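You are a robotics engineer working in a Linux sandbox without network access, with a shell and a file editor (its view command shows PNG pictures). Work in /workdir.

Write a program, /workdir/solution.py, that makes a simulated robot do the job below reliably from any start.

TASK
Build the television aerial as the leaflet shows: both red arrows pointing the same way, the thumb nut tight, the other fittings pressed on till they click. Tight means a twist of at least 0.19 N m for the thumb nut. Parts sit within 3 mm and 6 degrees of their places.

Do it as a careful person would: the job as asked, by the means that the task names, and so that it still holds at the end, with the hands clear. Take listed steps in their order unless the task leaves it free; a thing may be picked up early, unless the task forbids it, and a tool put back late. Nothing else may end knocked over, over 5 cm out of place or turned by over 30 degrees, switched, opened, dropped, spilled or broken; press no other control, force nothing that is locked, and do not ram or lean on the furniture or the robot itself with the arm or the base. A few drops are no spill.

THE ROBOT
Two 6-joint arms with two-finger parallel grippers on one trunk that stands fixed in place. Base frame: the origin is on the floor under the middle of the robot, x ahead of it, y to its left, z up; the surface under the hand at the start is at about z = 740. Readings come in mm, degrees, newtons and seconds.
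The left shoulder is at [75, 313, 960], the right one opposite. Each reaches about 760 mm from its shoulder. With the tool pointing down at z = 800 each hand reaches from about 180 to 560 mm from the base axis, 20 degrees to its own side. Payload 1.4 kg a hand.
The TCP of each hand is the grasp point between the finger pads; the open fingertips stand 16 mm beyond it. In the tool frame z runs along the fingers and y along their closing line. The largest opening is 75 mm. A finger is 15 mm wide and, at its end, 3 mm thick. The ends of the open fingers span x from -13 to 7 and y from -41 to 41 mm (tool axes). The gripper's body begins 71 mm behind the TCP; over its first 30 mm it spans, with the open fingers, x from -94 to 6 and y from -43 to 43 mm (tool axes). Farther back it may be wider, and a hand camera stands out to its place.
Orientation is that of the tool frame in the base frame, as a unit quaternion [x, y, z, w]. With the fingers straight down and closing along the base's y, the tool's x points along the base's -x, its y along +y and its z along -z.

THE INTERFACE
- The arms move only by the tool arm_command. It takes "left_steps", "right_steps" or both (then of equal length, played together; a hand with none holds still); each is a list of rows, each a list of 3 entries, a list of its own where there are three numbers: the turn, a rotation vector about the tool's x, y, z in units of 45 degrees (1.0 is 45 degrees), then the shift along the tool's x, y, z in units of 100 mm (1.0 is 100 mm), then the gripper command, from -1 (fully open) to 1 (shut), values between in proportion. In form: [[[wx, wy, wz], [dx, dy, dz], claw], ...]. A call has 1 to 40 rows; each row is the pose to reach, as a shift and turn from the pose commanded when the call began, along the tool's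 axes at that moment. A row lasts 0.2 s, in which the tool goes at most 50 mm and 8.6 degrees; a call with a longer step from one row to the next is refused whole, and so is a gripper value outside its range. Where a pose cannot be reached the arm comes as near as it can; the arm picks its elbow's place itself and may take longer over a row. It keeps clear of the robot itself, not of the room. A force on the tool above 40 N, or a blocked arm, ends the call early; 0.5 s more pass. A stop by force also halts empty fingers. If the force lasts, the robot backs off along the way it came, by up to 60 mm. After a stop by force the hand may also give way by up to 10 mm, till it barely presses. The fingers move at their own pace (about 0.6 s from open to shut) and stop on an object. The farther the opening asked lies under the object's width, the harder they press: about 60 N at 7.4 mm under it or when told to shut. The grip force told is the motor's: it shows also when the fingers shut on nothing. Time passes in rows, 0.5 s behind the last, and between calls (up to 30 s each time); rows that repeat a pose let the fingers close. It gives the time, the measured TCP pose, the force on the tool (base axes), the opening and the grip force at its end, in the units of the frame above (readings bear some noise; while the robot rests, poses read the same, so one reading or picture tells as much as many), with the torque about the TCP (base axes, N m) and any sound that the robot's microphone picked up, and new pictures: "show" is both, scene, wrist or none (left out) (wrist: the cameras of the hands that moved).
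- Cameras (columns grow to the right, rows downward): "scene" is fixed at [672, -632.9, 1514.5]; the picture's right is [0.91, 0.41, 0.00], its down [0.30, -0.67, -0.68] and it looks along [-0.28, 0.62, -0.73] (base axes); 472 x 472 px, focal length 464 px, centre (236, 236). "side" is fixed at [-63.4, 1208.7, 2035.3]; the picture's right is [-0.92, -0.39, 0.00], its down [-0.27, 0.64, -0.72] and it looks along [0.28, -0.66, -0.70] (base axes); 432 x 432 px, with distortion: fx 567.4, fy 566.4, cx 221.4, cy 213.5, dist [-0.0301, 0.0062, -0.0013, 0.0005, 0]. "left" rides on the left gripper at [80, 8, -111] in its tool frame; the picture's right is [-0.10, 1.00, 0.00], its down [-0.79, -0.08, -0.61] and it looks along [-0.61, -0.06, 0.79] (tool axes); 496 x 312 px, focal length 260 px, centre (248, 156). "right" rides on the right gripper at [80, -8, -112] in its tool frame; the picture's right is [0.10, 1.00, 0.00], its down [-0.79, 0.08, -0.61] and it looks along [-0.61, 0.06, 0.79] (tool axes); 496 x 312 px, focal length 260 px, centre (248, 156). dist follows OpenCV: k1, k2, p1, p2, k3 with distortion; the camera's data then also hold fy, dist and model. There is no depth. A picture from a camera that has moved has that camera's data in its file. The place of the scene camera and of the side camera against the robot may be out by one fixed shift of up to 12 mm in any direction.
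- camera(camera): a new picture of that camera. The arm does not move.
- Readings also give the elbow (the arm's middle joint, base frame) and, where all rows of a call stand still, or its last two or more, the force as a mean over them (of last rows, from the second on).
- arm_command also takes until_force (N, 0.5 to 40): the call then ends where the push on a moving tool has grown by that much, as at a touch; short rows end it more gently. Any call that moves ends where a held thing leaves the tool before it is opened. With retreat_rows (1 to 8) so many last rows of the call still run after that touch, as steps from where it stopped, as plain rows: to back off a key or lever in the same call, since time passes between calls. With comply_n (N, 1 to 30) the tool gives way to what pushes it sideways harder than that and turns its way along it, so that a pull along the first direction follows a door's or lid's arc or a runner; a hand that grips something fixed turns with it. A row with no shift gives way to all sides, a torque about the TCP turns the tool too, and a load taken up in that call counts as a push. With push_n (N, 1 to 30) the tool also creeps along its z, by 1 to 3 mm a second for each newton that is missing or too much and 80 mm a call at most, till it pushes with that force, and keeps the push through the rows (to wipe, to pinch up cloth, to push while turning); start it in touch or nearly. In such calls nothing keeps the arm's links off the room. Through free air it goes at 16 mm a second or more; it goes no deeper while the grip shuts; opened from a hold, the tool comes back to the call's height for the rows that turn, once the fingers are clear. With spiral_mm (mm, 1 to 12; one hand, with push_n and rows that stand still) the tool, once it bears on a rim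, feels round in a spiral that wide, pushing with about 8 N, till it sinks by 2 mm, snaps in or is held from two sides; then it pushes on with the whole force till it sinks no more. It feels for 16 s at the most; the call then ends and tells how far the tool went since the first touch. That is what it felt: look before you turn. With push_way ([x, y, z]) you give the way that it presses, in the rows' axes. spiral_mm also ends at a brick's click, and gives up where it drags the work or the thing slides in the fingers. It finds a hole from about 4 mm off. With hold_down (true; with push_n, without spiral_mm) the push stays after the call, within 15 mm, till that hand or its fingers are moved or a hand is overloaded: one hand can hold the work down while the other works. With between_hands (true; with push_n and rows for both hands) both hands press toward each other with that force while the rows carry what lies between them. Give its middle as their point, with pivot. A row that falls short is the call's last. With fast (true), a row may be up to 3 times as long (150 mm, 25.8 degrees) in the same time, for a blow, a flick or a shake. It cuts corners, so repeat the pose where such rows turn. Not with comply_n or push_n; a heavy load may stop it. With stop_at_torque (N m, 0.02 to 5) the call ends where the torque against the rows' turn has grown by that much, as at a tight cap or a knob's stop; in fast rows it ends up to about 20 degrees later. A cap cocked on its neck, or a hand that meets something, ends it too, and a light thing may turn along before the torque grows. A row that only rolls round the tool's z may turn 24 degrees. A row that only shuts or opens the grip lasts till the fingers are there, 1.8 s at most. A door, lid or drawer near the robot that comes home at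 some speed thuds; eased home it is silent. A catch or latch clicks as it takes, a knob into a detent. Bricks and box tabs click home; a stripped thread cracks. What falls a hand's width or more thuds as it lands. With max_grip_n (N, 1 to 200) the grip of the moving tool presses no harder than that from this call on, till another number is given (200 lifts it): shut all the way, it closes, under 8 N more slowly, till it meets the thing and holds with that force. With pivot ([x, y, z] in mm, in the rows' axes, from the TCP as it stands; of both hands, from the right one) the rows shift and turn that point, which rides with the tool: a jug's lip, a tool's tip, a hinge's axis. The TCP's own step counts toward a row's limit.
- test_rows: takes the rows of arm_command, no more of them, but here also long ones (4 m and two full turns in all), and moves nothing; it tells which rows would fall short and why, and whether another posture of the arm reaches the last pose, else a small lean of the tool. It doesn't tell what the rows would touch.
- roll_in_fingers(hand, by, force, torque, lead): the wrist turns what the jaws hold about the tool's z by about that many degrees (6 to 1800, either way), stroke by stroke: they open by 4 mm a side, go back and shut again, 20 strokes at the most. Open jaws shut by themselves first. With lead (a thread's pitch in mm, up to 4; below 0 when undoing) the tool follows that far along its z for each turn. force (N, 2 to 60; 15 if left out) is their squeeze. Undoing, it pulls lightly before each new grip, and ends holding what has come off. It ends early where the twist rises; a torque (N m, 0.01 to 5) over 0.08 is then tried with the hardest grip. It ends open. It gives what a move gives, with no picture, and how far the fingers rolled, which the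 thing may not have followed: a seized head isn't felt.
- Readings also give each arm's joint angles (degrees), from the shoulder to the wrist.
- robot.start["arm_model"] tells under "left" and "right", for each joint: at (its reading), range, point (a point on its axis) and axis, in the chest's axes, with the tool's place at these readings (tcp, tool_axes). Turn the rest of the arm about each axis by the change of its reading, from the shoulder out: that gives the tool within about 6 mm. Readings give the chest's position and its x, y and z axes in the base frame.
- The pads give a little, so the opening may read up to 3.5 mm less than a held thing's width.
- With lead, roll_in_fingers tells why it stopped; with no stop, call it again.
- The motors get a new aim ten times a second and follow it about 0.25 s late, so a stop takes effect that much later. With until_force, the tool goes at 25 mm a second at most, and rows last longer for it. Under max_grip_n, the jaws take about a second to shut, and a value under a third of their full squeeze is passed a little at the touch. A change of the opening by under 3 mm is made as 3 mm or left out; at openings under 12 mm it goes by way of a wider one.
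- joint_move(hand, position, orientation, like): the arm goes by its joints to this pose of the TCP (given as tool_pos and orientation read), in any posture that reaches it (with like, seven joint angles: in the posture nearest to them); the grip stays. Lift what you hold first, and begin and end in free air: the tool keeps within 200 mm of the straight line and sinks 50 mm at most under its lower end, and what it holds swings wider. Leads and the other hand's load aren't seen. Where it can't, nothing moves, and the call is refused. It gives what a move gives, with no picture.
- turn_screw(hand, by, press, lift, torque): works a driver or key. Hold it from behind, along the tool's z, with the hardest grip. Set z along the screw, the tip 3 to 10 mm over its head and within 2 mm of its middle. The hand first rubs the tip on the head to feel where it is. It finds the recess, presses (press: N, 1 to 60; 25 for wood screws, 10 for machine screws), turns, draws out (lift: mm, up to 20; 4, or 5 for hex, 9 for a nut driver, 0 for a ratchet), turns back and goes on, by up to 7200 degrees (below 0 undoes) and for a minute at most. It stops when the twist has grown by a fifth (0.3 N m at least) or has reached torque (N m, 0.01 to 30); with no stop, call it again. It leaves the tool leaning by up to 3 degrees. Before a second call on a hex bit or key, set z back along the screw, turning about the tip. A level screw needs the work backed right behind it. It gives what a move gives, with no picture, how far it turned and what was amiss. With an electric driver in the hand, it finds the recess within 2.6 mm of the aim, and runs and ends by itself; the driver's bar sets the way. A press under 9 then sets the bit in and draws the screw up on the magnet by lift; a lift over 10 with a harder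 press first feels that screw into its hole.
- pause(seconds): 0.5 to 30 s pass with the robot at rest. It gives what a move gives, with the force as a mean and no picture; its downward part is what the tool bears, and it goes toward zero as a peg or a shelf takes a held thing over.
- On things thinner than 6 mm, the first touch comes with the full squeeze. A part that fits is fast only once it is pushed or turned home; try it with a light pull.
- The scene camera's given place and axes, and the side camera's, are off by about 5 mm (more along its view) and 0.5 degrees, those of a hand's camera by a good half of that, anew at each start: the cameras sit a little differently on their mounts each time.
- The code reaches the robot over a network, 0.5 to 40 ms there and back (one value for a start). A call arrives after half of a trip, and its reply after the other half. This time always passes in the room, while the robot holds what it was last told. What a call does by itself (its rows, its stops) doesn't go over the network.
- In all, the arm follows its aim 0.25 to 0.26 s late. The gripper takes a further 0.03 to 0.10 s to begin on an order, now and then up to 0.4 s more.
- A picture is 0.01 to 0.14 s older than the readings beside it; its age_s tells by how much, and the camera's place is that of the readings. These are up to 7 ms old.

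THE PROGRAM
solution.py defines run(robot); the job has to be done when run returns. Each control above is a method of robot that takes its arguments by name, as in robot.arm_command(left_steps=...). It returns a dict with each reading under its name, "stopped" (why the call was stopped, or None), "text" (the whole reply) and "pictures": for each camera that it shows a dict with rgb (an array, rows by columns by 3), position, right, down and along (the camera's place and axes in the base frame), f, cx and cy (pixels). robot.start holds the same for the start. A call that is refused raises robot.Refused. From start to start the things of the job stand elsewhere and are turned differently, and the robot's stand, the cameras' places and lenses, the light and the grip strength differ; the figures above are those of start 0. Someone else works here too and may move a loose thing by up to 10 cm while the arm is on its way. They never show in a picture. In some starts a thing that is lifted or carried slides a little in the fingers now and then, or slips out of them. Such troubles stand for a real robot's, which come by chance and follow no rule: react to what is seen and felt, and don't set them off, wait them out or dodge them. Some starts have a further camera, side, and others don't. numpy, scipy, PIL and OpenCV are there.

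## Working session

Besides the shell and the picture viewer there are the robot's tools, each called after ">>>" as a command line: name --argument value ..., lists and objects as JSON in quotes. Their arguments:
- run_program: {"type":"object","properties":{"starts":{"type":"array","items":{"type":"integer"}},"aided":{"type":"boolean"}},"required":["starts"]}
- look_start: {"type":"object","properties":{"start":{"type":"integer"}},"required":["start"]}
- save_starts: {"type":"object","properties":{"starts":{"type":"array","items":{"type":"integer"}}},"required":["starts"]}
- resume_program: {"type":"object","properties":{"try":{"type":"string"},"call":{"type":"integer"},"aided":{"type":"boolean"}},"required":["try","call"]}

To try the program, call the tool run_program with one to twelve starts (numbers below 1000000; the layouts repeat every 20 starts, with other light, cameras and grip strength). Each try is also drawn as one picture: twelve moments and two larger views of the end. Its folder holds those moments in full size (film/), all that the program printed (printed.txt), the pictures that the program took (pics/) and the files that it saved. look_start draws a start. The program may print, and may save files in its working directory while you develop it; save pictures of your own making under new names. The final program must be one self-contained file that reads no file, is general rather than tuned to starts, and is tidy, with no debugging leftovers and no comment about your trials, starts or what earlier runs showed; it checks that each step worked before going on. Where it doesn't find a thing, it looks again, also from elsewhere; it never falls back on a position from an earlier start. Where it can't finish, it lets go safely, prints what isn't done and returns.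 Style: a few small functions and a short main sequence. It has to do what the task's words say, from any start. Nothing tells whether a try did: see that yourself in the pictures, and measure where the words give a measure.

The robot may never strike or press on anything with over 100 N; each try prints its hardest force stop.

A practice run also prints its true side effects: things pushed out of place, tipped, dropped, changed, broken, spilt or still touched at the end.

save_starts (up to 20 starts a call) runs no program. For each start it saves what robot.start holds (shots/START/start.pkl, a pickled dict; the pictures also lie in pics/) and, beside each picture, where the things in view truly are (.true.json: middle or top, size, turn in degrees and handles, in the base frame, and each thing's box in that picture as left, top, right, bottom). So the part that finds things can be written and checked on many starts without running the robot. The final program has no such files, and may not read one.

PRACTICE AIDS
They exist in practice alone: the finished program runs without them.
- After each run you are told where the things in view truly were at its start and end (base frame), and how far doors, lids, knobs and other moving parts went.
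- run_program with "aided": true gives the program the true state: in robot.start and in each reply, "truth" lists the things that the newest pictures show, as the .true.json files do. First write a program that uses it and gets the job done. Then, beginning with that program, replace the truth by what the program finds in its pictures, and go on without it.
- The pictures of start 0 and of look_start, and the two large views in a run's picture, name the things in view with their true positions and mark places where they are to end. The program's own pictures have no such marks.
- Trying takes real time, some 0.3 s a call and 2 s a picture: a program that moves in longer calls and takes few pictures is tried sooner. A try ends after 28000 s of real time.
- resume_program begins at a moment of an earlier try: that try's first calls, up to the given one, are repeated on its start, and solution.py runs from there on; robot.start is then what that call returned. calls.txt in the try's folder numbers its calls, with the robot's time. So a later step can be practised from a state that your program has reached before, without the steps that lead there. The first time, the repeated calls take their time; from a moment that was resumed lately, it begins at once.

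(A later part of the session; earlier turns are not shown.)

View /workdir/v/a.png

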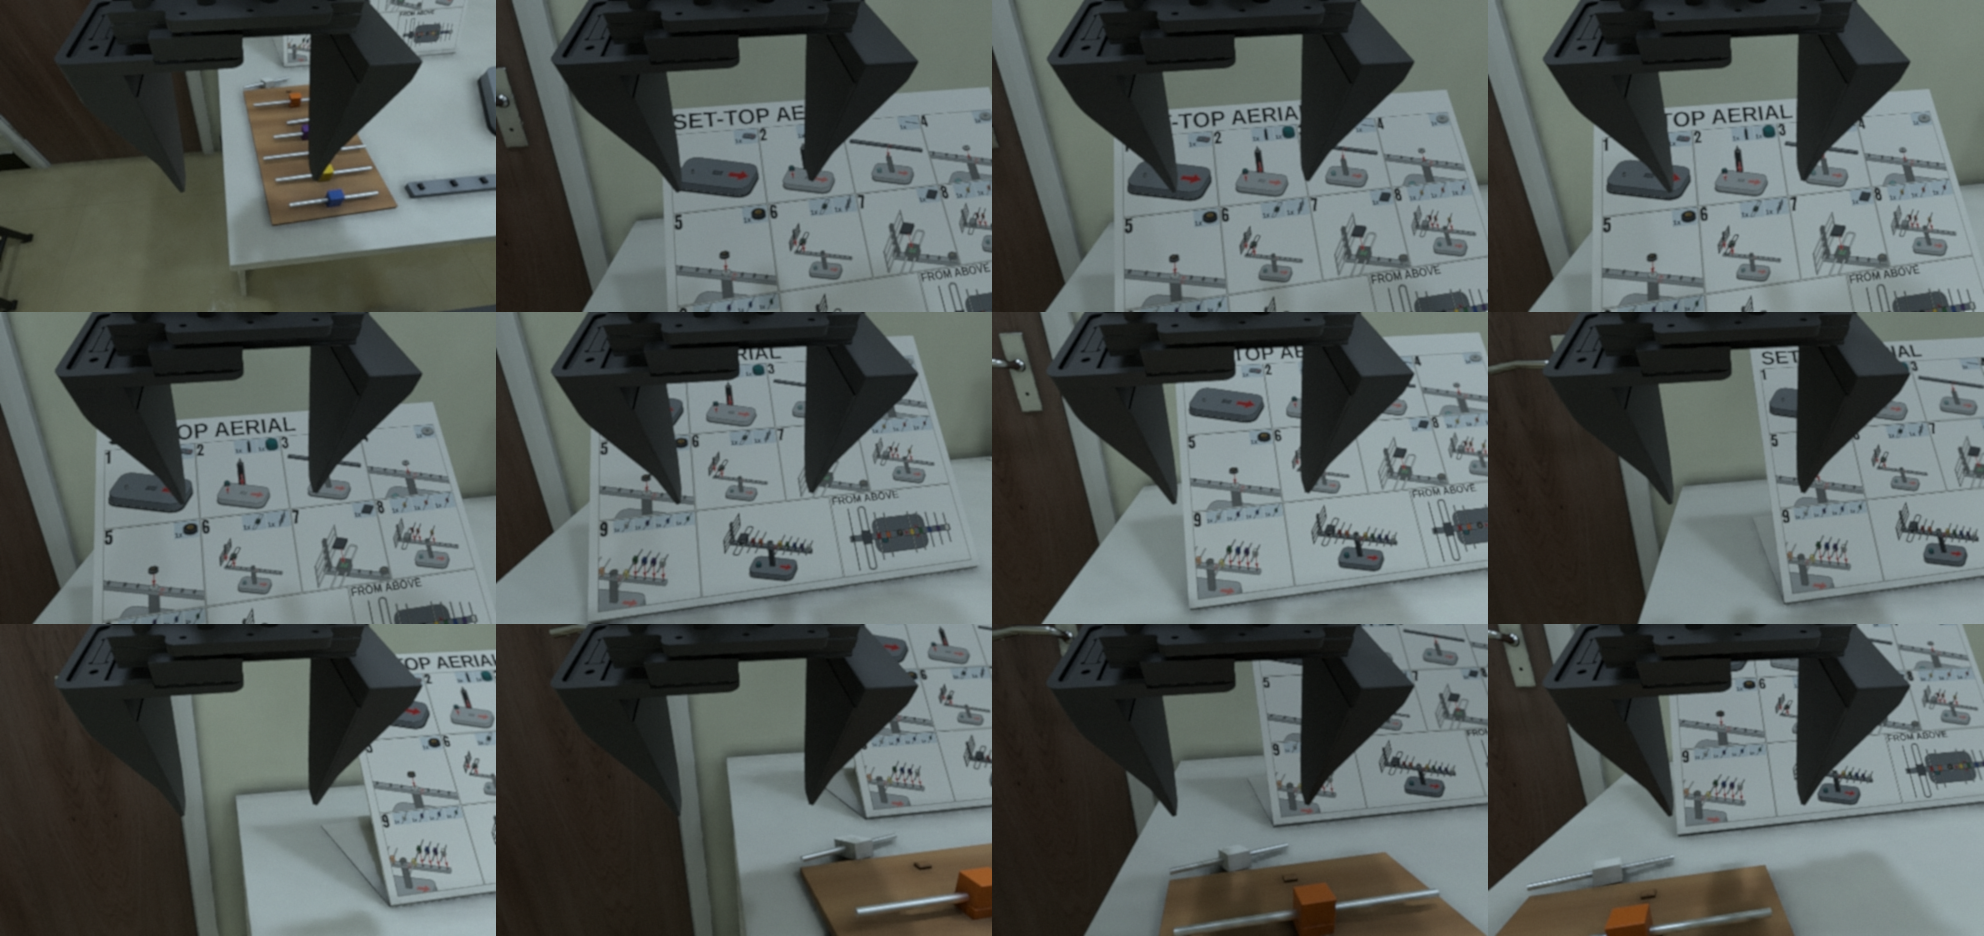

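```bash
cd /workdir; cat > tools/base.py <<'E'
import numpy as np, cv2, pickle
from scipy.spatial.transform import Rotation as Rot
def T(R=np.eye(3),p=(0,0,0)):
    M=np.eye(4); M[:3,:3]=R; M[:3,3]=p; return M
def rv(v): return Rot.from_rotvec(np.radians(v)).as_matrix()
DOWN=np.diag([-1.,1,-1])
def down(p,yaw=0,pitch=0): return T(rv([0,0,yaw])@rv([0,-pitch,0])@DOWN,p)
def pose(r,h): return T(Rot.from_quat(r[h+'_orientation']).as_matrix(),r[h+'_tool_pos'])
SIDE={'left':1,'right':-1}
LO=np.array([-148,-88,2,-88,-88,-118.]); HI=np.array([148,118,175,88,88,118.])
def fk(h,q):
    """q: azimuth, shoulder, elbow, wrist pitch, wrist yaw, roll (canonical, degrees)."""
    M=T(rv([0,0,q[0]]),[60,300*SIDE[h],960])@T(rv([0,q[1],0]),[20,0,0])@T(rv([0,q[2],0]),[0,0,264])@T(rv([0,q[3],0]),[-60,0,245])
    return M@T(rv([q[4],0,0]),[0,0,74])@T(rv([0,0,q[5]]))@T(p=[44,0,166.6])
def canon(h,j):
    s=SIDE[h]
    return np.array([-s*j[0],j[1],j[3],j[4],-s*(j[5]-90),-s*j[6]])
def ik(h,G):
    W=(G@[-44,0,-166.6,1])[:3]-[60,300*SIDE[h],960]
    az=np.degrees(np.arctan2(W[1],W[0]))
    R=rv([0,0,-az])@G[:3,:3]
    p,y,r=Rot.from_matrix(R).as_euler('YXZ',degrees=True)
    p%=360
    a=np.hypot(W[0],W[1])-20-74*np.sin(np.radians(p)); b=W[2]-74*np.cos(np.radians(p))
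    d=np.hypot(a,b); l2=np.hypot(245,60)
    c=(d*d-264**2-l2*l2)/(2*264*l2)
    if c>1: return None
    e=np.arccos(c)
    sh=np.degrees(np.arctan2(a,b)-np.arctan2(l2*np.sin(e),264+l2*np.cos(e)))
    el=np.degrees(e+np.arctan2(60,245))
    return np.array([az,sh,el,p-sh-el,y,r])
def reach(h,G):
    q=ik(h,G)
    if q is None: return -1
    return min((q-LO).min(),(HI-q).min(),q[2]-14)
class Arm:
    def __init__(s,robot,h):
        s.robot=robot; s.h=h; s.cmd=pose(robot.start,h); s.claw=-1; s.r=robot.start
    def go(s,G,step=40,turn=8,hold=0,**kw):
        D=np.linalg.inv(s.cmd)@G
        w=np.degrees(Rot.from_matrix(D[:3,:3]).as_rotvec()); d=D[:3,3]
        n=int(max(1,np.ceil(np.linalg.norm(d)/step),np.ceil(np.linalg.norm(w)/turn)))
        rows=[[list(w*k/n/45),list(d*k/n/100),s.claw] for k in range(1,n+1)]
        rows+=[rows[-1]]*hold
        s.r=s.robot.arm_command(**{s.h+'_steps':rows},**kw); s.cmd=G
        return s.r
E
cd tools; python3 - <<'E'
from base import *
np.set_printoptions(precision=2,suppress=True)
for s in (0,1,2,3,6):
  d=pickle.load(open(f'/workdir/shots/{s}/start.pkl','rb'))
  for h in SIDE:
    q=canon(h,d['arm_model'][h]['at']); M=fk(h,q); P=pose(d,h)
    print(h,q,M[:3,3]-P[:3,3],np.degrees(Rot.from_matrix(M[:3,:3].T@P[:3,:3]).as_rotvec()),ik(h,P))
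print(fk('left',canon('left',[11.3, 33.5, 0.0, 99.2, 11.9, 96.1, 9.1])))
E
```

```text
left [ 41.7    4.36 103.59  71.58  -0.65  41.58] [-0.04  0.13 -0.51] [-0.    0.03  0.01] [ 41.66   4.36 103.48  71.71  -0.68  41.55]
right [-25.17   5.44 102.94  71.35   0.69 -25.16] [ 0.07 -0.17 -0.45] [-0.05 -0.05 -0.01] [-25.18   5.38 102.89  71.43   0.62 -25.18]
left [-0.66 16.81 88.66 74.81 -0.25 -0.72] [ 0.29 -0.12 -0.19] [-0.09  0.07 -0.06] [-0.68 16.81 88.63 74.91 -0.34 -0.79]
right [46.87 22.51 80.76 76.66 -0.23 46.75] [-0.08 -0.08 -0.16] [-0.02 -0.01  0.01] [46.87 22.52 80.71 76.68 -0.24 46.75]
left [-5.29 15.77 89.8  74.48  0.21 -5.29] [ 0.03  0.01 -0.35] [0.02 0.05 0.  ] [-5.28 15.8  89.69 74.6   0.24 -5.28]
right [46.78 22.66 75.84 81.65 -0.35 46.53] [-0.12 -0.12 -0.37] [ 0.02  0.1  -0.09] [46.76 22.8  75.57 81.86 -0.41 46.41]
left [-27.33   9.95  85.87  84.31   0.23 -27.41] [ 0.04 -0.13 -0.15] [-0.03  0.01 -0.03] [-27.32   9.95  85.84  84.36   0.21 -27.43]
right [41.8  12.54 84.86 83.29 -0.14 41.7 ] [-0.01 -0.18 -0.37] [ 0.1  -0.04 -0.01] [41.87 12.62 84.67 83.44 -0.04 41.76]
left [ 5.42  9.18 82.97 87.92 -0.23  5.53] [ 0.06  0.03 -0.14] [-0.01  0.02  0.  ] [ 5.41  9.19 82.93 87.97 -0.24  5.52]
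right [48.32 25.53 76.58 77.94  0.18 48.2 ] [-0.03 -0.07 -0.29] [ 0.07 -0.01  0.01] [48.35 25.59 76.42 78.08  0.24 48.23]
[[ -0.81   0.01   0.59 542.91]
 [  0.     1.    -0.01 214.5 ]
 [ -0.59  -0.01  -0.81 836.97]
 [  0.     0.     0.     1.  ]]
```

```bash
cd /workdir; cat tools/base.py > solution.py; cat >> solution.py <<'E'
def run(robot):
    L=Arm(robot,'left')
    n=np.array([-.87,0,.5])
    L.go(down([450,300,1000],0,50))
    k=0
    for s,ys in ((290,(340,240,140,40)),(200,(40,140,240,340)),(120,(340,240,140,40))):
        for y in ys:
            p=np.array([578+s*.5,y,740+s*.87])+n*45+[0,0,8]
            G=down(p,0,50)
            if reach('left',G)<1: print('no',p); continue
            r=L.go(G,hold=2,show='wrist')
            print(k,p,r['left_tool_pos'],r['stopped']); k+=1
    L.go(down([450,300,1000],0,50))
E
```

```text
(no output)
```

>>> run_program --starts '[4]'

```text
start 4: the program ran to its end; ended at 20 s after 11 calls; force stops 0; side effects: none; picture: runs/004_start4/film.png
truly, at the start (base frame, mm): aerial foot middle [387.0, 46.0, 759.0], turned -133.0 degrees; aerial boom middle [222.0, 107.0, 749.0], turned -89.0 degrees; thick washer middle [220.0, -178.0, 750.0], turned 90.0 degrees; aerial mast middle [280.0, -148.0, 815.0], turned -90.0 degrees; gain knob middle [208.0, -356.0, 748.0], turned -52.0 degrees; thumb nut middle [220.0, -238.0, 755.0], turned 90.0 degrees; reflector grid middle [455.0, -228.0, 797.0], turned 0.0 degrees; loop dipole middle [375.0, -228.0, 760.0], turned 0.0 degrees; dipole lid middle [322.0, -190.0, 754.0], turned 177.0 degrees; director rod middle [306.0, 474.0, 755.0], turned 6.0 degrees; director rod middle [426.0, 413.0, 760.0], turned -2.0 degrees; director rod middle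 [263.0, 461.0, 755.0], turned 173.0 degrees; director rod middle [374.0, 401.0, 755.0], turned -6.0 degrees; director rod middle [216.0, 422.0, 760.0], turned -2.0 degrees; director rod middle [342.0, 417.0, 760.0], turned -2.0 degrees; director rod middle [500.0, 420.0, 747.0], turned 14.0 degrees
truly, at the end (base frame, mm): aerial foot middle [387.0, 46.0, 759.0], turned -133.0 degrees; aerial boom middle [222.0, 107.0, 749.0], turned -89.0 degrees; thick washer middle [220.0, -178.0, 750.0], turned 90.0 degrees; aerial mast middle [280.0, -148.0, 815.0], turned -90.0 degrees; gain knob middle [208.0, -356.0, 748.0], turned -52.0 degrees; thumb nut middle [220.0, -238.0, 755.0], turned 90.0 degrees; reflector grid middle [455.0, -228.0, 797.0], turned 0.0 degrees; loop dipole middle [375.0, -228.0, 760.0], turned 0.0 degrees; dipole lid middle [322.0, -190.0, 754.0], turned 177.0 degrees; director rod middle [306.0, 474.0, 755.0], turned 6.0 degrees; director rod middle [426.0, 413.0, 760.0], turned -2.0 degrees; director rod middle [263.0, 461.0, 755.0], turned 173.0 degrees; director rod middle [374.0, 401.0, 755.0], turned -6.0 degrees; director rod middle [216.0, 422.0, 760.0], turned -2.0 degrees; director rod middle [342.0, 417.0, 760.0], turned -2.0 degrees; director rod middle [500.0, 420.0, 747.0], turned 14.0 degrees
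0 [ 683.85  340.   1022.8 ] [684.3, 339.3, 1039.8] None
no [ 683.85  240.   1022.8 ]
no [ 683.85  140.   1022.8 ]
no [ 683.85   40.   1022.8 ]
1 [638.85  40.   944.5 ] [638.4, 41.9, 945.8] None
2 [638.85 140.   944.5 ] [640.2, 141.8, 938.9] None
3 [638.85 240.   944.5 ] [638.2, 240.0, 939.9] None
4 [638.85 340.   944.5 ] [638.5, 339.6, 942.6] None
5 [598.85 340.   874.9 ] [599.0, 338.7, 871.1] None
6 [598.85 240.   874.9 ] [598.3, 239.1, 875.2] None
7 [598.85 140.   874.9 ] [599.0, 140.8, 876.6] None
8 [598.85  40.   874.9 ] [598.7, 39.8, 877.5] None
```

```bash
cd /workdir; python3 - <<'E'
import cv2,glob,numpy as np
fs=sorted(glob.glob('/workdir/runs/004_start4/pics/*left.png'))
print(fs)
ims=[cv2.imread(f)[::-1,::-1] for f in fs][-13:-1]
cv2.imwrite('/workdir/v/a.png',np.vstack([np.hstack(ims[i*4:i*4+4]) for i in range(3)]))
E
```

```text
['/workdir/runs/004_start4/pics/000_left.png', '/workdir/runs/004_start4/pics/002_left.png', '/workdir/runs/004_start4/pics/003_left.png', '/workdir/runs/004_start4/pics/005_left.png', '/workdir/runs/004_start4/pics/006_left.png', '/workdir/runs/004_start4/pics/007_left.png', '/workdir/runs/004_start4/pics/008_left.png', '/workdir/runs/004_start4/pics/010_left.png', '/workdir/runs/004_start4/pics/011_left.png', '/workdir/runs/004_start4/pics/012_left.png']Traceback (most recent call last):
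  File "<stdin>", line 5, in <module>
    return _nx.concatenate(arrs, 0, dtype=dtype, casting=casting)
           ~~~~~~~~~~~~~~~^^^^^^^^^^^^^^^^^^^^^^^^^^^^^^^^^^^^^^^
ValueError: all the input array dimensions except for the concatenation axis must match exactly, but along dimension 1, the array at index 0 has size 1984 and the array at index 2 has size 496
```

View /workdir/v/a.png

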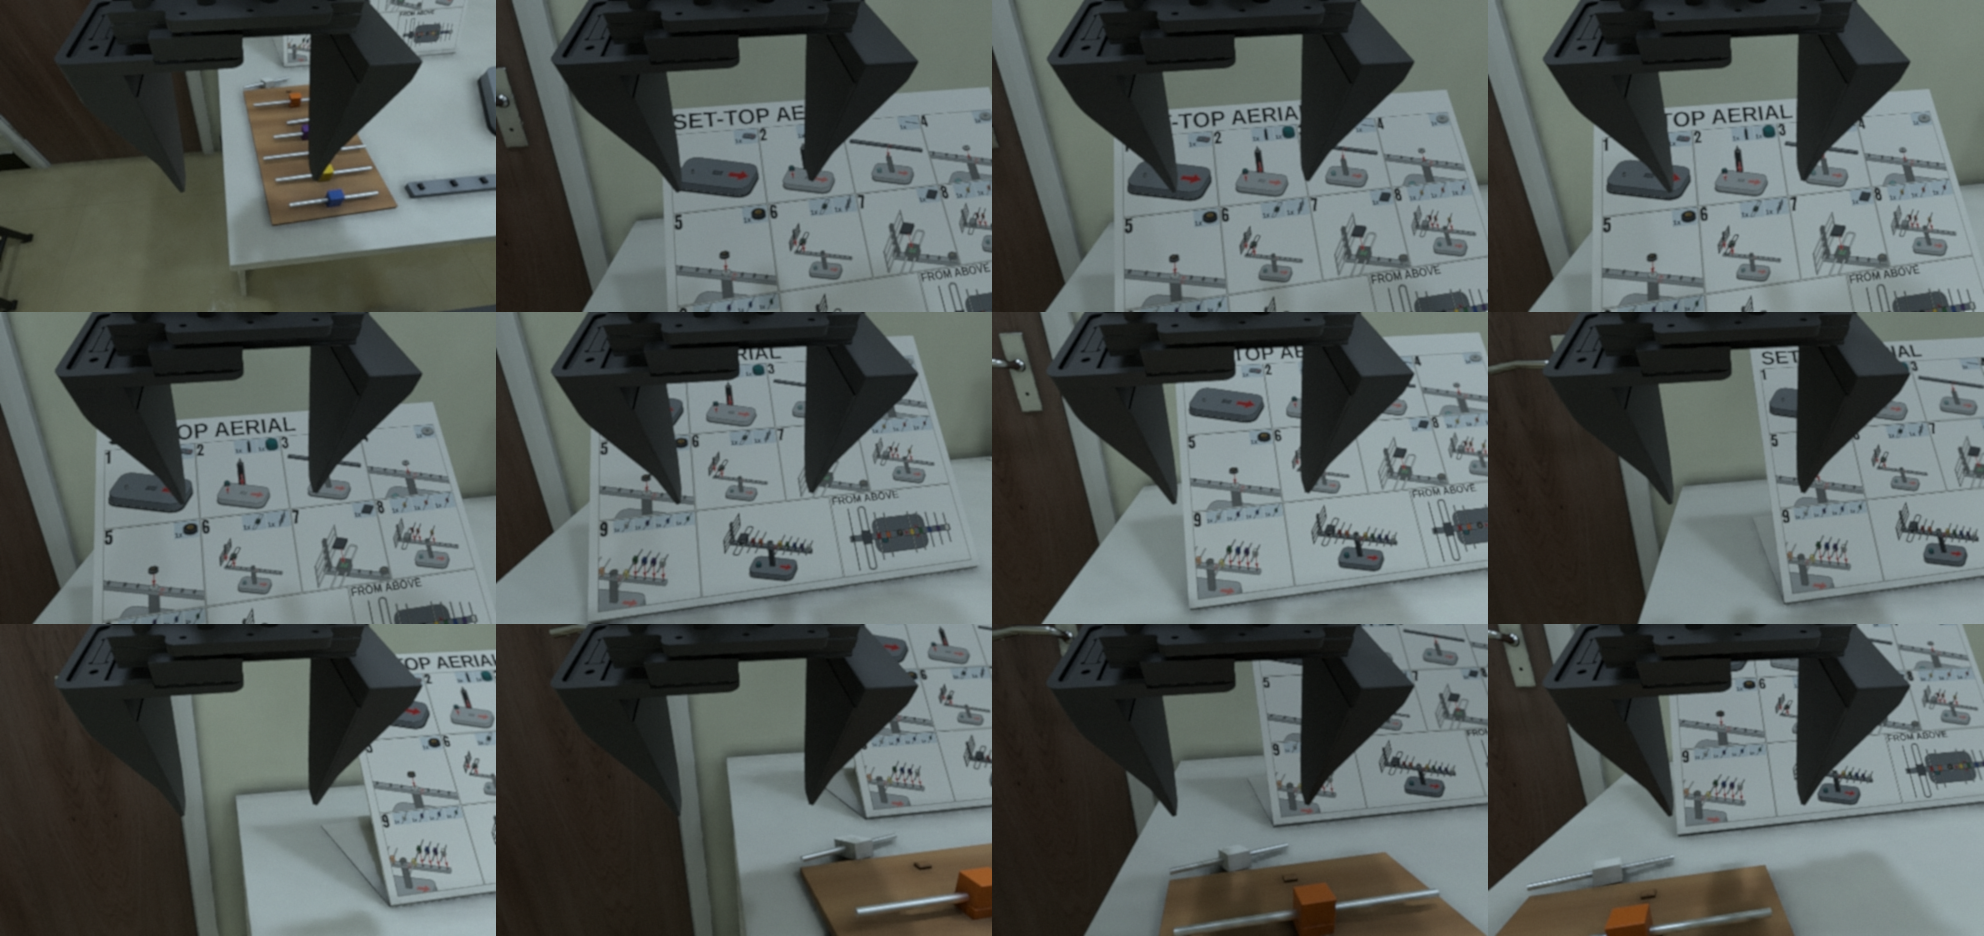

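```bash
cd /workdir; cat > tools/mont.py <<'E'
#!/usr/bin/env python3
"""mont.py [-s scale] [-c cols] [-r] [-g gain] [-k x0,y0,x1,y1] files -> v/a.png"""
import sys,cv2,numpy as np,argparse,os
ap=argparse.ArgumentParser(); ap.add_argument('-s',type=float,default=1); ap.add_argument('-c',type=int,default=3); ap.add_argument('-r',action='store_true'); ap.add_argument('-g',type=float,default=1); ap.add_argument('-k'); ap.add_argument('-o',default='/workdir/v/a.png'); ap.add_argument('f',nargs='+')
a=ap.parse_args()
ims=[]
for f in a.f:
    im=cv2.imread(f)
    if a.k: x0,y0,x1,y1=map(int,a.k.split(',')); im=im[y0:y1,x0:x1]
    if a.r: im=im[::-1,::-1]
    im=cv2.resize(im,None,fx=a.s,fy=a.s,interpolation=cv2.INTER_CUBIC if a.s>=1 else cv2.INTER_AREA)
    if a.g!=1: im=(255*(im/255.)**(1/a.g)).astype(np.uint8)
    im=np.ascontiguousarray(im); cv2.putText(im,os.path.basename(f)[:-4],(3,14),0,0.5,(0,255,255),1)
    ims.append(im)
H=max(i.shape[0] for i in ims); W=max(i.shape[1] for i in ims); c=min(a.c,len(ims)); r=-(-len(ims)//c)
o=np.zeros((H*r,W*c,3),np.uint8)
for k,i in enumerate(ims): o[k//c*H:k//c*H+i.shape[0],k%c*W:k%c*W+i.shape[1]]=i
cv2.imwrite(a.o,o); print(o.shape)
E
chmod +x tools/mont.py; tools/mont.py -r -s 2 -c 2 -g 1.3 runs/004_start4/pics/{003,005,006,007}_left.png;  tools/mont.py -o v/b.png -r -s 2 -c 2 -g 1.3 runs/004_start4/pics/{008,010,011,012}_left.png
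```

```text
(1248, 1984, 3)
(1248, 1984, 3)
```

View /workdir/v/a.png

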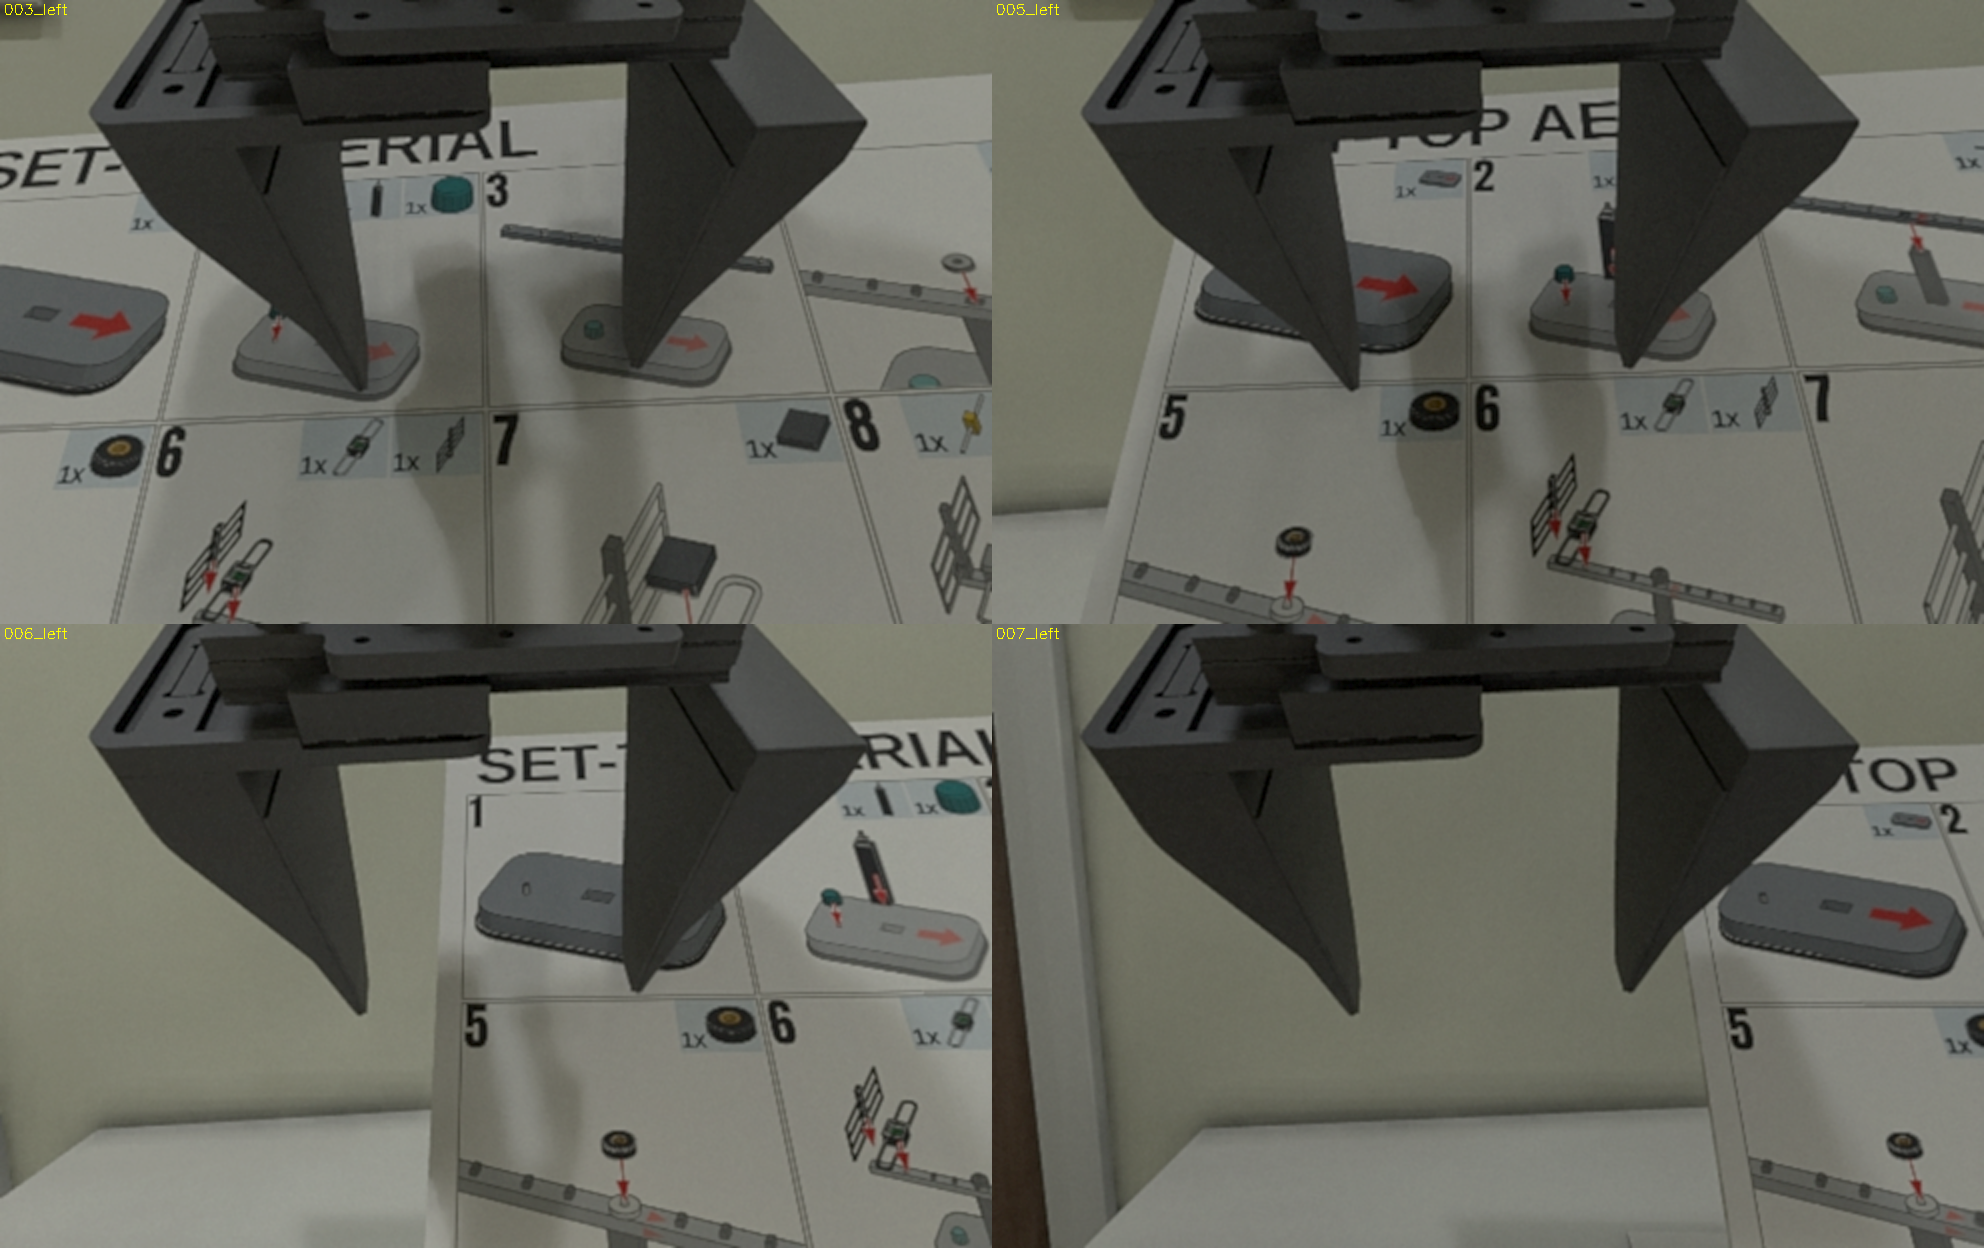

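View /workdir/v/b.png

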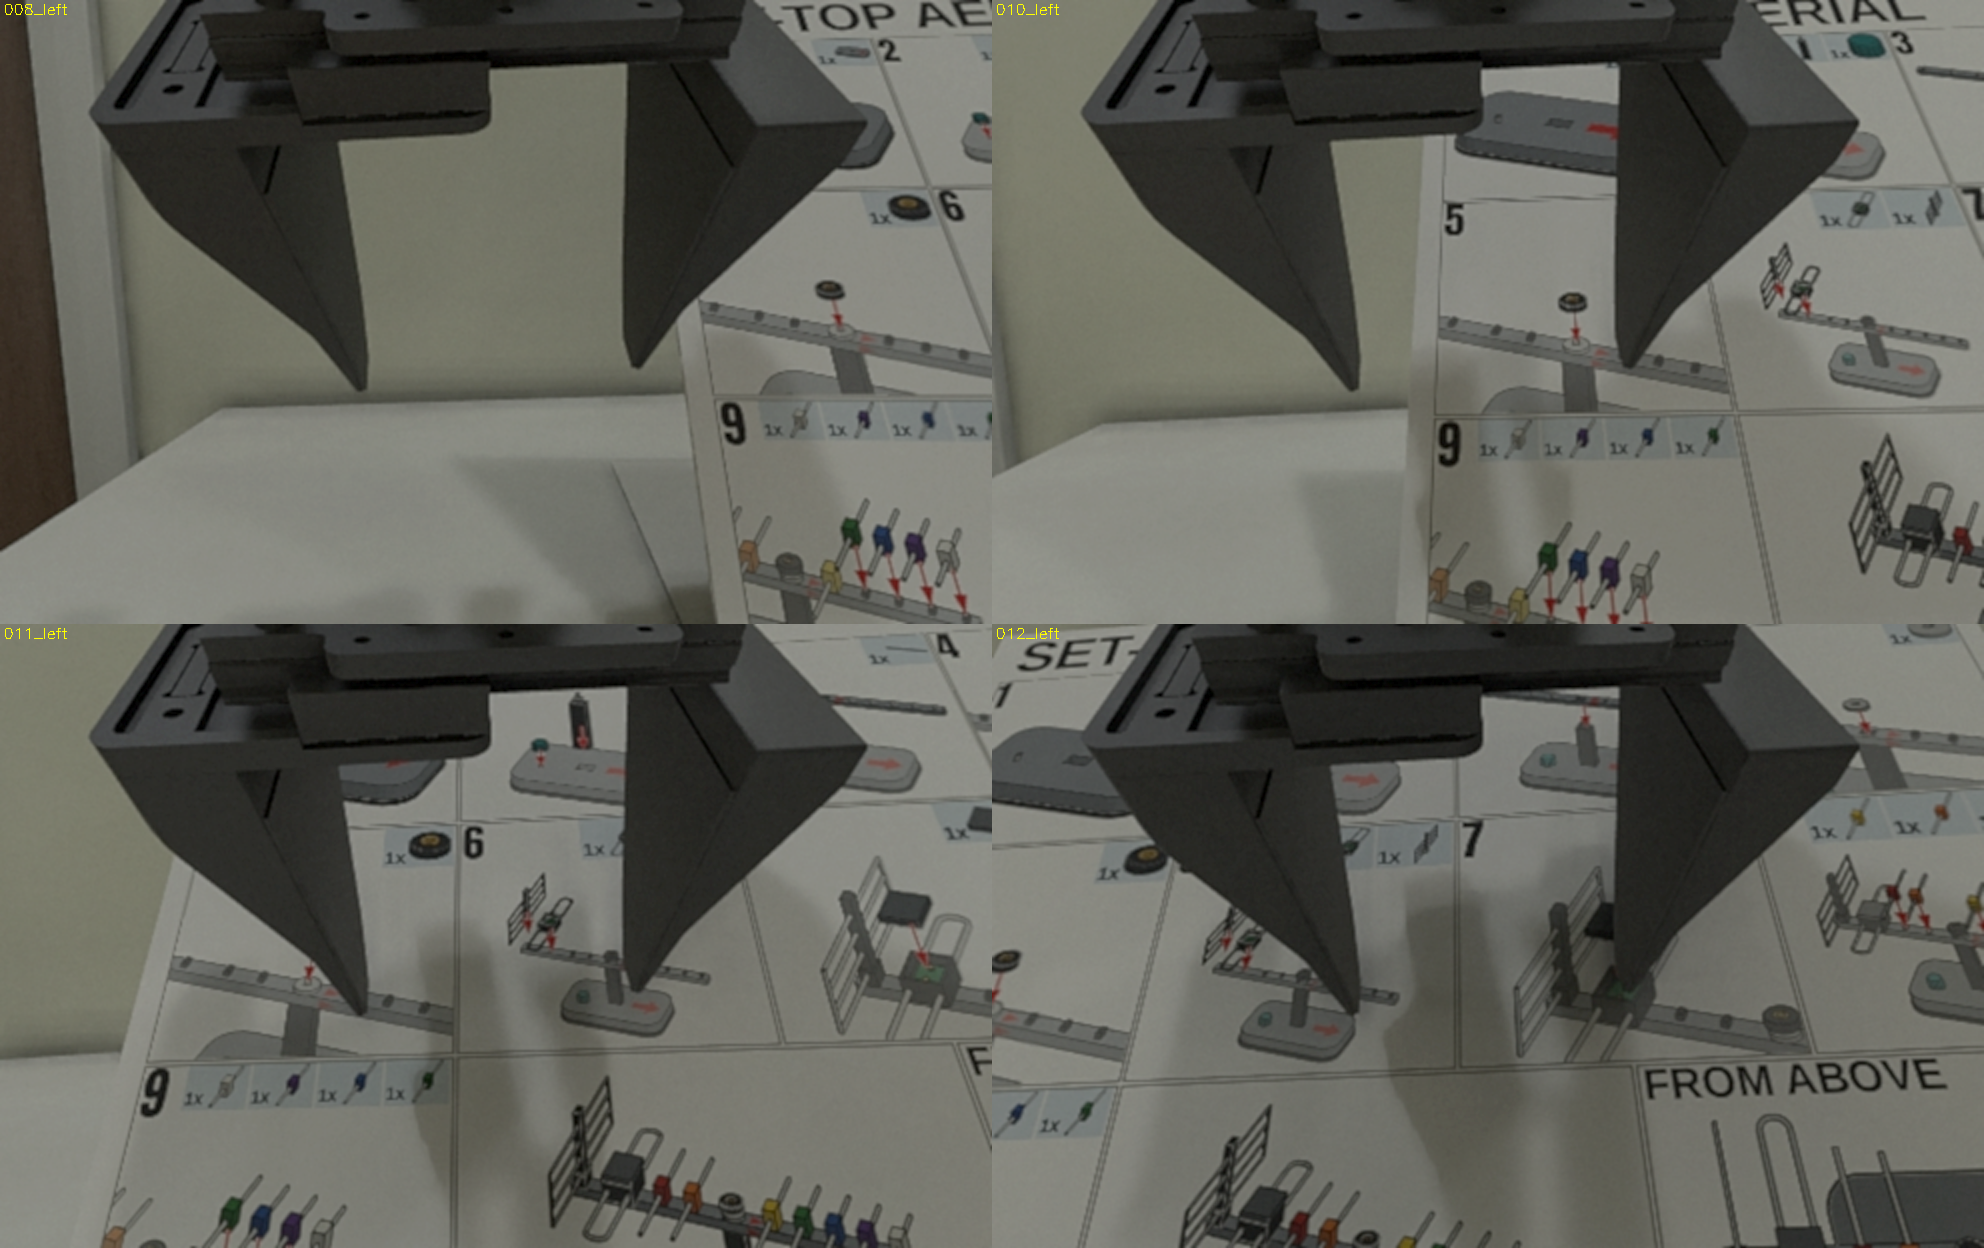

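```bash
cd /workdir; cat tools/base.py > solution.py; cat >> solution.py <<'E'
def run(robot):
    log=[]
    A={h:Arm(robot,h) for h in SIDE}
    th={t['name']+(str(int(t['size'][1])) if 'rod' in t['name'] else ''):t for t in robot.start['truth']} if isinstance(robot.start['truth'],list) else None
    print(type(robot.start['truth']), str(robot.start['truth'])[:600])
    def look(h,name,yaw,off=(0,0),z=None,pitch=0,back=25):
        t=th[name]; p=np.array(t['centre'],float); p[:2]+=off; p[2]=(t['foot_top_z'][1]+35) if z is None else z
        G=down(p,yaw,pitch)@T(p=[-back,0,0])
        if reach(h,G)<1: print('no',name,yaw); return
        a=A[h]
        U=a.cmd.copy(); U[2,3]=max(U[2,3],925); a.go(U)
        U=G.copy(); U[2,3]=max(U[2,3],925); a.go(U)
        r=a.go(G,hold=1,show='wrist'); r['name']=name; r['hand']=h; log.append(r)
        print(name,yaw,r['stopped'],G[:3,3],r[h+'_tool_pos'])
    look('left','aerial foot',-30,z=810)
    look('left','aerial foot',30,off=(30,30),z=810)
    look('left','aerial boom',0,z=800)
    look('left','aerial boom',-80,z=800)
    look('left','aerial boom',0,off=(0,140),z=800)
    look('left','director rod131',0)
    look('left','director rod151',0)
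    look('left','director rod141',0)
    look('left','director rod141',70)
    look('left','director rod111',20)
    look('left','director rod161',-60)
    U=A['left'].cmd.copy(); U[2,3]=925; A['left'].go(U)
    look('right','aerial mast',0)
    look('right','aerial mast',80)
    look('right','thumb nut',0)
    look('right','gain knob',0)
    look('right','dipole lid',-30,z=830)
    look('right','loop dipole',-30,z=810)
    look('right','loop dipole',80,z=810)
    look('right','reflector grid',0,z=870)
    look('right','reflector grid',70,z=870)
    look('right','reflector grid',115,z=870)
    pickle.dump(log,open('log.pkl','wb'))
E
```

```text
(no output)
```

>>> run_program --starts '[4]' --aided true

```text
start 4: the program ran to its end; ended at 96 s after 64 calls; force stops 0; side effects: none; picture: runs/005_start4/film.png
truly, at the start (base frame, mm): aerial foot middle [387.0, 46.0, 759.0], turned -133.0 degrees; aerial boom middle [222.0, 107.0, 749.0], turned -89.0 degrees; thick washer middle [220.0, -178.0, 750.0], turned 90.0 degrees; aerial mast middle [280.0, -148.0, 815.0], turned -90.0 degrees; gain knob middle [208.0, -356.0, 748.0], turned -52.0 degrees; thumb nut middle [220.0, -238.0, 755.0], turned 90.0 degrees; reflector grid middle [455.0, -228.0, 797.0], turned 0.0 degrees; loop dipole middle [375.0, -228.0, 760.0], turned 0.0 degrees; dipole lid middle [322.0, -190.0, 754.0], turned 177.0 degrees; director rod middle [306.0, 474.0, 755.0], turned 6.0 degrees; director rod middle [426.0, 413.0, 760.0], turned -2.0 degrees; director rod middle [263.0, 461.0, 755.0], turned 173.0 degrees; director rod middle [374.0, 401.0, 755.0], turned -6.0 degrees; director rod middle [216.0, 422.0, 760.0], turned -2.0 degrees; director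 rod middle [342.0, 417.0, 760.0], turned -2.0 degrees; director rod middle [500.0, 420.0, 747.0], turned 14.0 degrees
truly, at the end (base frame, mm): aerial foot middle [387.0, 46.0, 759.0], turned -133.0 degrees; aerial boom middle [222.0, 107.0, 749.0], turned -89.0 degrees; thick washer middle [220.0, -178.0, 750.0], turned 90.0 degrees; aerial mast middle [280.0, -148.0, 815.0], turned -90.0 degrees; gain knob middle [208.0, -356.0, 748.0], turned -52.0 degrees; thumb nut middle [220.0, -238.0, 755.0], turned 90.0 degrees; reflector grid middle [455.0, -228.0, 797.0], turned 0.0 degrees; loop dipole middle [375.0, -228.0, 760.0], turned 0.0 degrees; dipole lid middle [322.0, -190.0, 754.0], turned 177.0 degrees; director rod middle [306.0, 474.0, 755.0], turned 6.0 degrees; director rod middle [426.0, 413.0, 760.0], turned -2.0 degrees; director rod middle [263.0, 461.0, 755.0], turned 173.0 degrees; director rod middle [374.0, 401.0, 755.0], turned -6.0 degrees; director rod middle [216.0, 422.0, 760.0], turned -2.0 degrees; director rod middle [342.0, 417.0, 760.0], turned -2.0 degrees; director rod middle [500.0, 420.0, 747.0], turned 14.0 degrees
<class 'list'> [{'name': 'aerial foot', 'centre': [387.0, 46.0, 759.0], 'size': [204.0, 124.0, 39.0], 'yaw': -133.0, 'tilt': 0, 'foot_top_z': [740.0, 779.0]}, {'name': 'aerial boom', 'centre': [222.0, 107.0, 749.0], 'size': [390.0, 22.0, 19.0], 'yaw': -89.0, 'tilt': 0, 'foot_top_z': [740.0, 759.0]}, {'name': 'thick washer', 'centre': [220.0, -178.0, 750.0], 'size': [25.0, 25.0, 5.0], 'yaw': 90.0, 'tilt': 0, 'foot_top_z': [748.0, 753.0]}, {'name': 'aerial mast', 'centre': [280.0, -148.0, 815.0], 'size': [25.0, 16.0, 134.0], 'yaw': -90.0, 'tilt': 0, 'foot_top_z': [748.0, 881.0]}, {'name': 'gain knob', 'centre'
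aerial foot -30 None [408.65063509  33.5        810.        ] [408.4, 32.4, 812.7]
aerial foot 30 None [438.65063509  88.5        810.        ] [439.8, 86.6, 811.1]
aerial boom 0 None [247. 107. 800.] [247.2, 106.7, 801.5]
aerial boom -80 None [226.34120444  82.37980617 800.        ] [226.0, 82.1, 809.2]
aerial boom 0 None [247. 247. 800.] [248.9, 246.9, 810.7]
director rod131 0 None [241. 422. 807.] [242.1, 423.1, 817.9]
director rod151 0 None [288. 461. 797.] [288.9, 463.9, 807.8]
director rod141 0 None [399. 401. 797.] [397.9, 402.5, 808.4]
director rod141 70 None [382.55050358 424.49231552 797.        ] [384.1, 422.8, 809.2]
director rod111 20 None [523.49231552 428.55050358 789.        ] [474.8, 429.8, 797.6]
director rod161 -60 None [438.5        391.34936491 807.        ] [407.4, 368.9, 818.4]
aerial mast 0 None [ 305. -148.  916.] [304.8, -146.3, 917.3]
aerial mast 80 None [ 284.34120444 -123.37980617  916.        ] [283.5, -124.6, 916.4]
thumb nut 0 None [ 245. -238.  797.] [244.5, -237.1, 797.7]
gain knob 0 None [ 233. -356.  791.] [232.0, -357.0, 791.8]
dipole lid -30 None [ 343.65063509 -202.5         830.        ] [344.8, -202.2, 830.8]
loop dipole -30 None [ 396.65063509 -240.5         810.        ] [396.3, -240.9, 812.7]
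loop dipole 80 None [ 379.34120444 -203.37980617  810.        ] [379.8, -201.1, 811.7]
reflector grid 0 None [ 480. -228.  870.] [481.0, -226.7, 873.8]
reflector grid 70 None [ 463.55050358 -204.50768448  870.        ] [463.3, -205.1, 871.0]
reflector grid 115 None [ 444.43454346 -205.34230532  870.        ] [443.8, -205.6, 872.5]
```

```bash
cd /workdir; ls runs/005_start4; cat runs/005_start4/printed.txt | head -3 | cut -c1-1500; F=($(ls runs/005_start4/pics/*left.png | tail -n +2)); echo ${#F[@]}; tools/mont.py -r -s 1.35 -c 3 -g 1.4 ${F[@]}; F=($(ls runs/005_start4/pics/*right.png | tail -n +2));  tools/mont.py -o v/b.png -r -s 1.35 -c 3 -g 1.4 ${F[@]}
```

```text
calls.txt
film
film.png
log.pkl
pics
printed.txt
solution.py
<class 'list'> [{'name': 'aerial foot', 'centre': [387.0, 46.0, 759.0], 'size': [204.0, 124.0, 39.0], 'yaw': -133.0, 'tilt': 0, 'foot_top_z': [740.0, 779.0]}, {'name': 'aerial boom', 'centre': [222.0, 107.0, 749.0], 'size': [390.0, 22.0, 19.0], 'yaw': -89.0, 'tilt': 0, 'foot_top_z': [740.0, 759.0]}, {'name': 'thick washer', 'centre': [220.0, -178.0, 750.0], 'size': [25.0, 25.0, 5.0], 'yaw': 90.0, 'tilt': 0, 'foot_top_z': [748.0, 753.0]}, {'name': 'aerial mast', 'centre': [280.0, -148.0, 815.0], 'size': [25.0, 16.0, 134.0], 'yaw': -90.0, 'tilt': 0, 'foot_top_z': [748.0, 881.0]}, {'name': 'gain knob', 'centre'
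aerial foot -30 None [408.65063509  33.5        810.        ] [408.4, 32.4, 812.7]
aerial foot 30 None [438.65063509  88.5        810.        ] [439.8, 86.6, 811.1]
11
(1684, 2010, 3)
(1684, 2010, 3)
```

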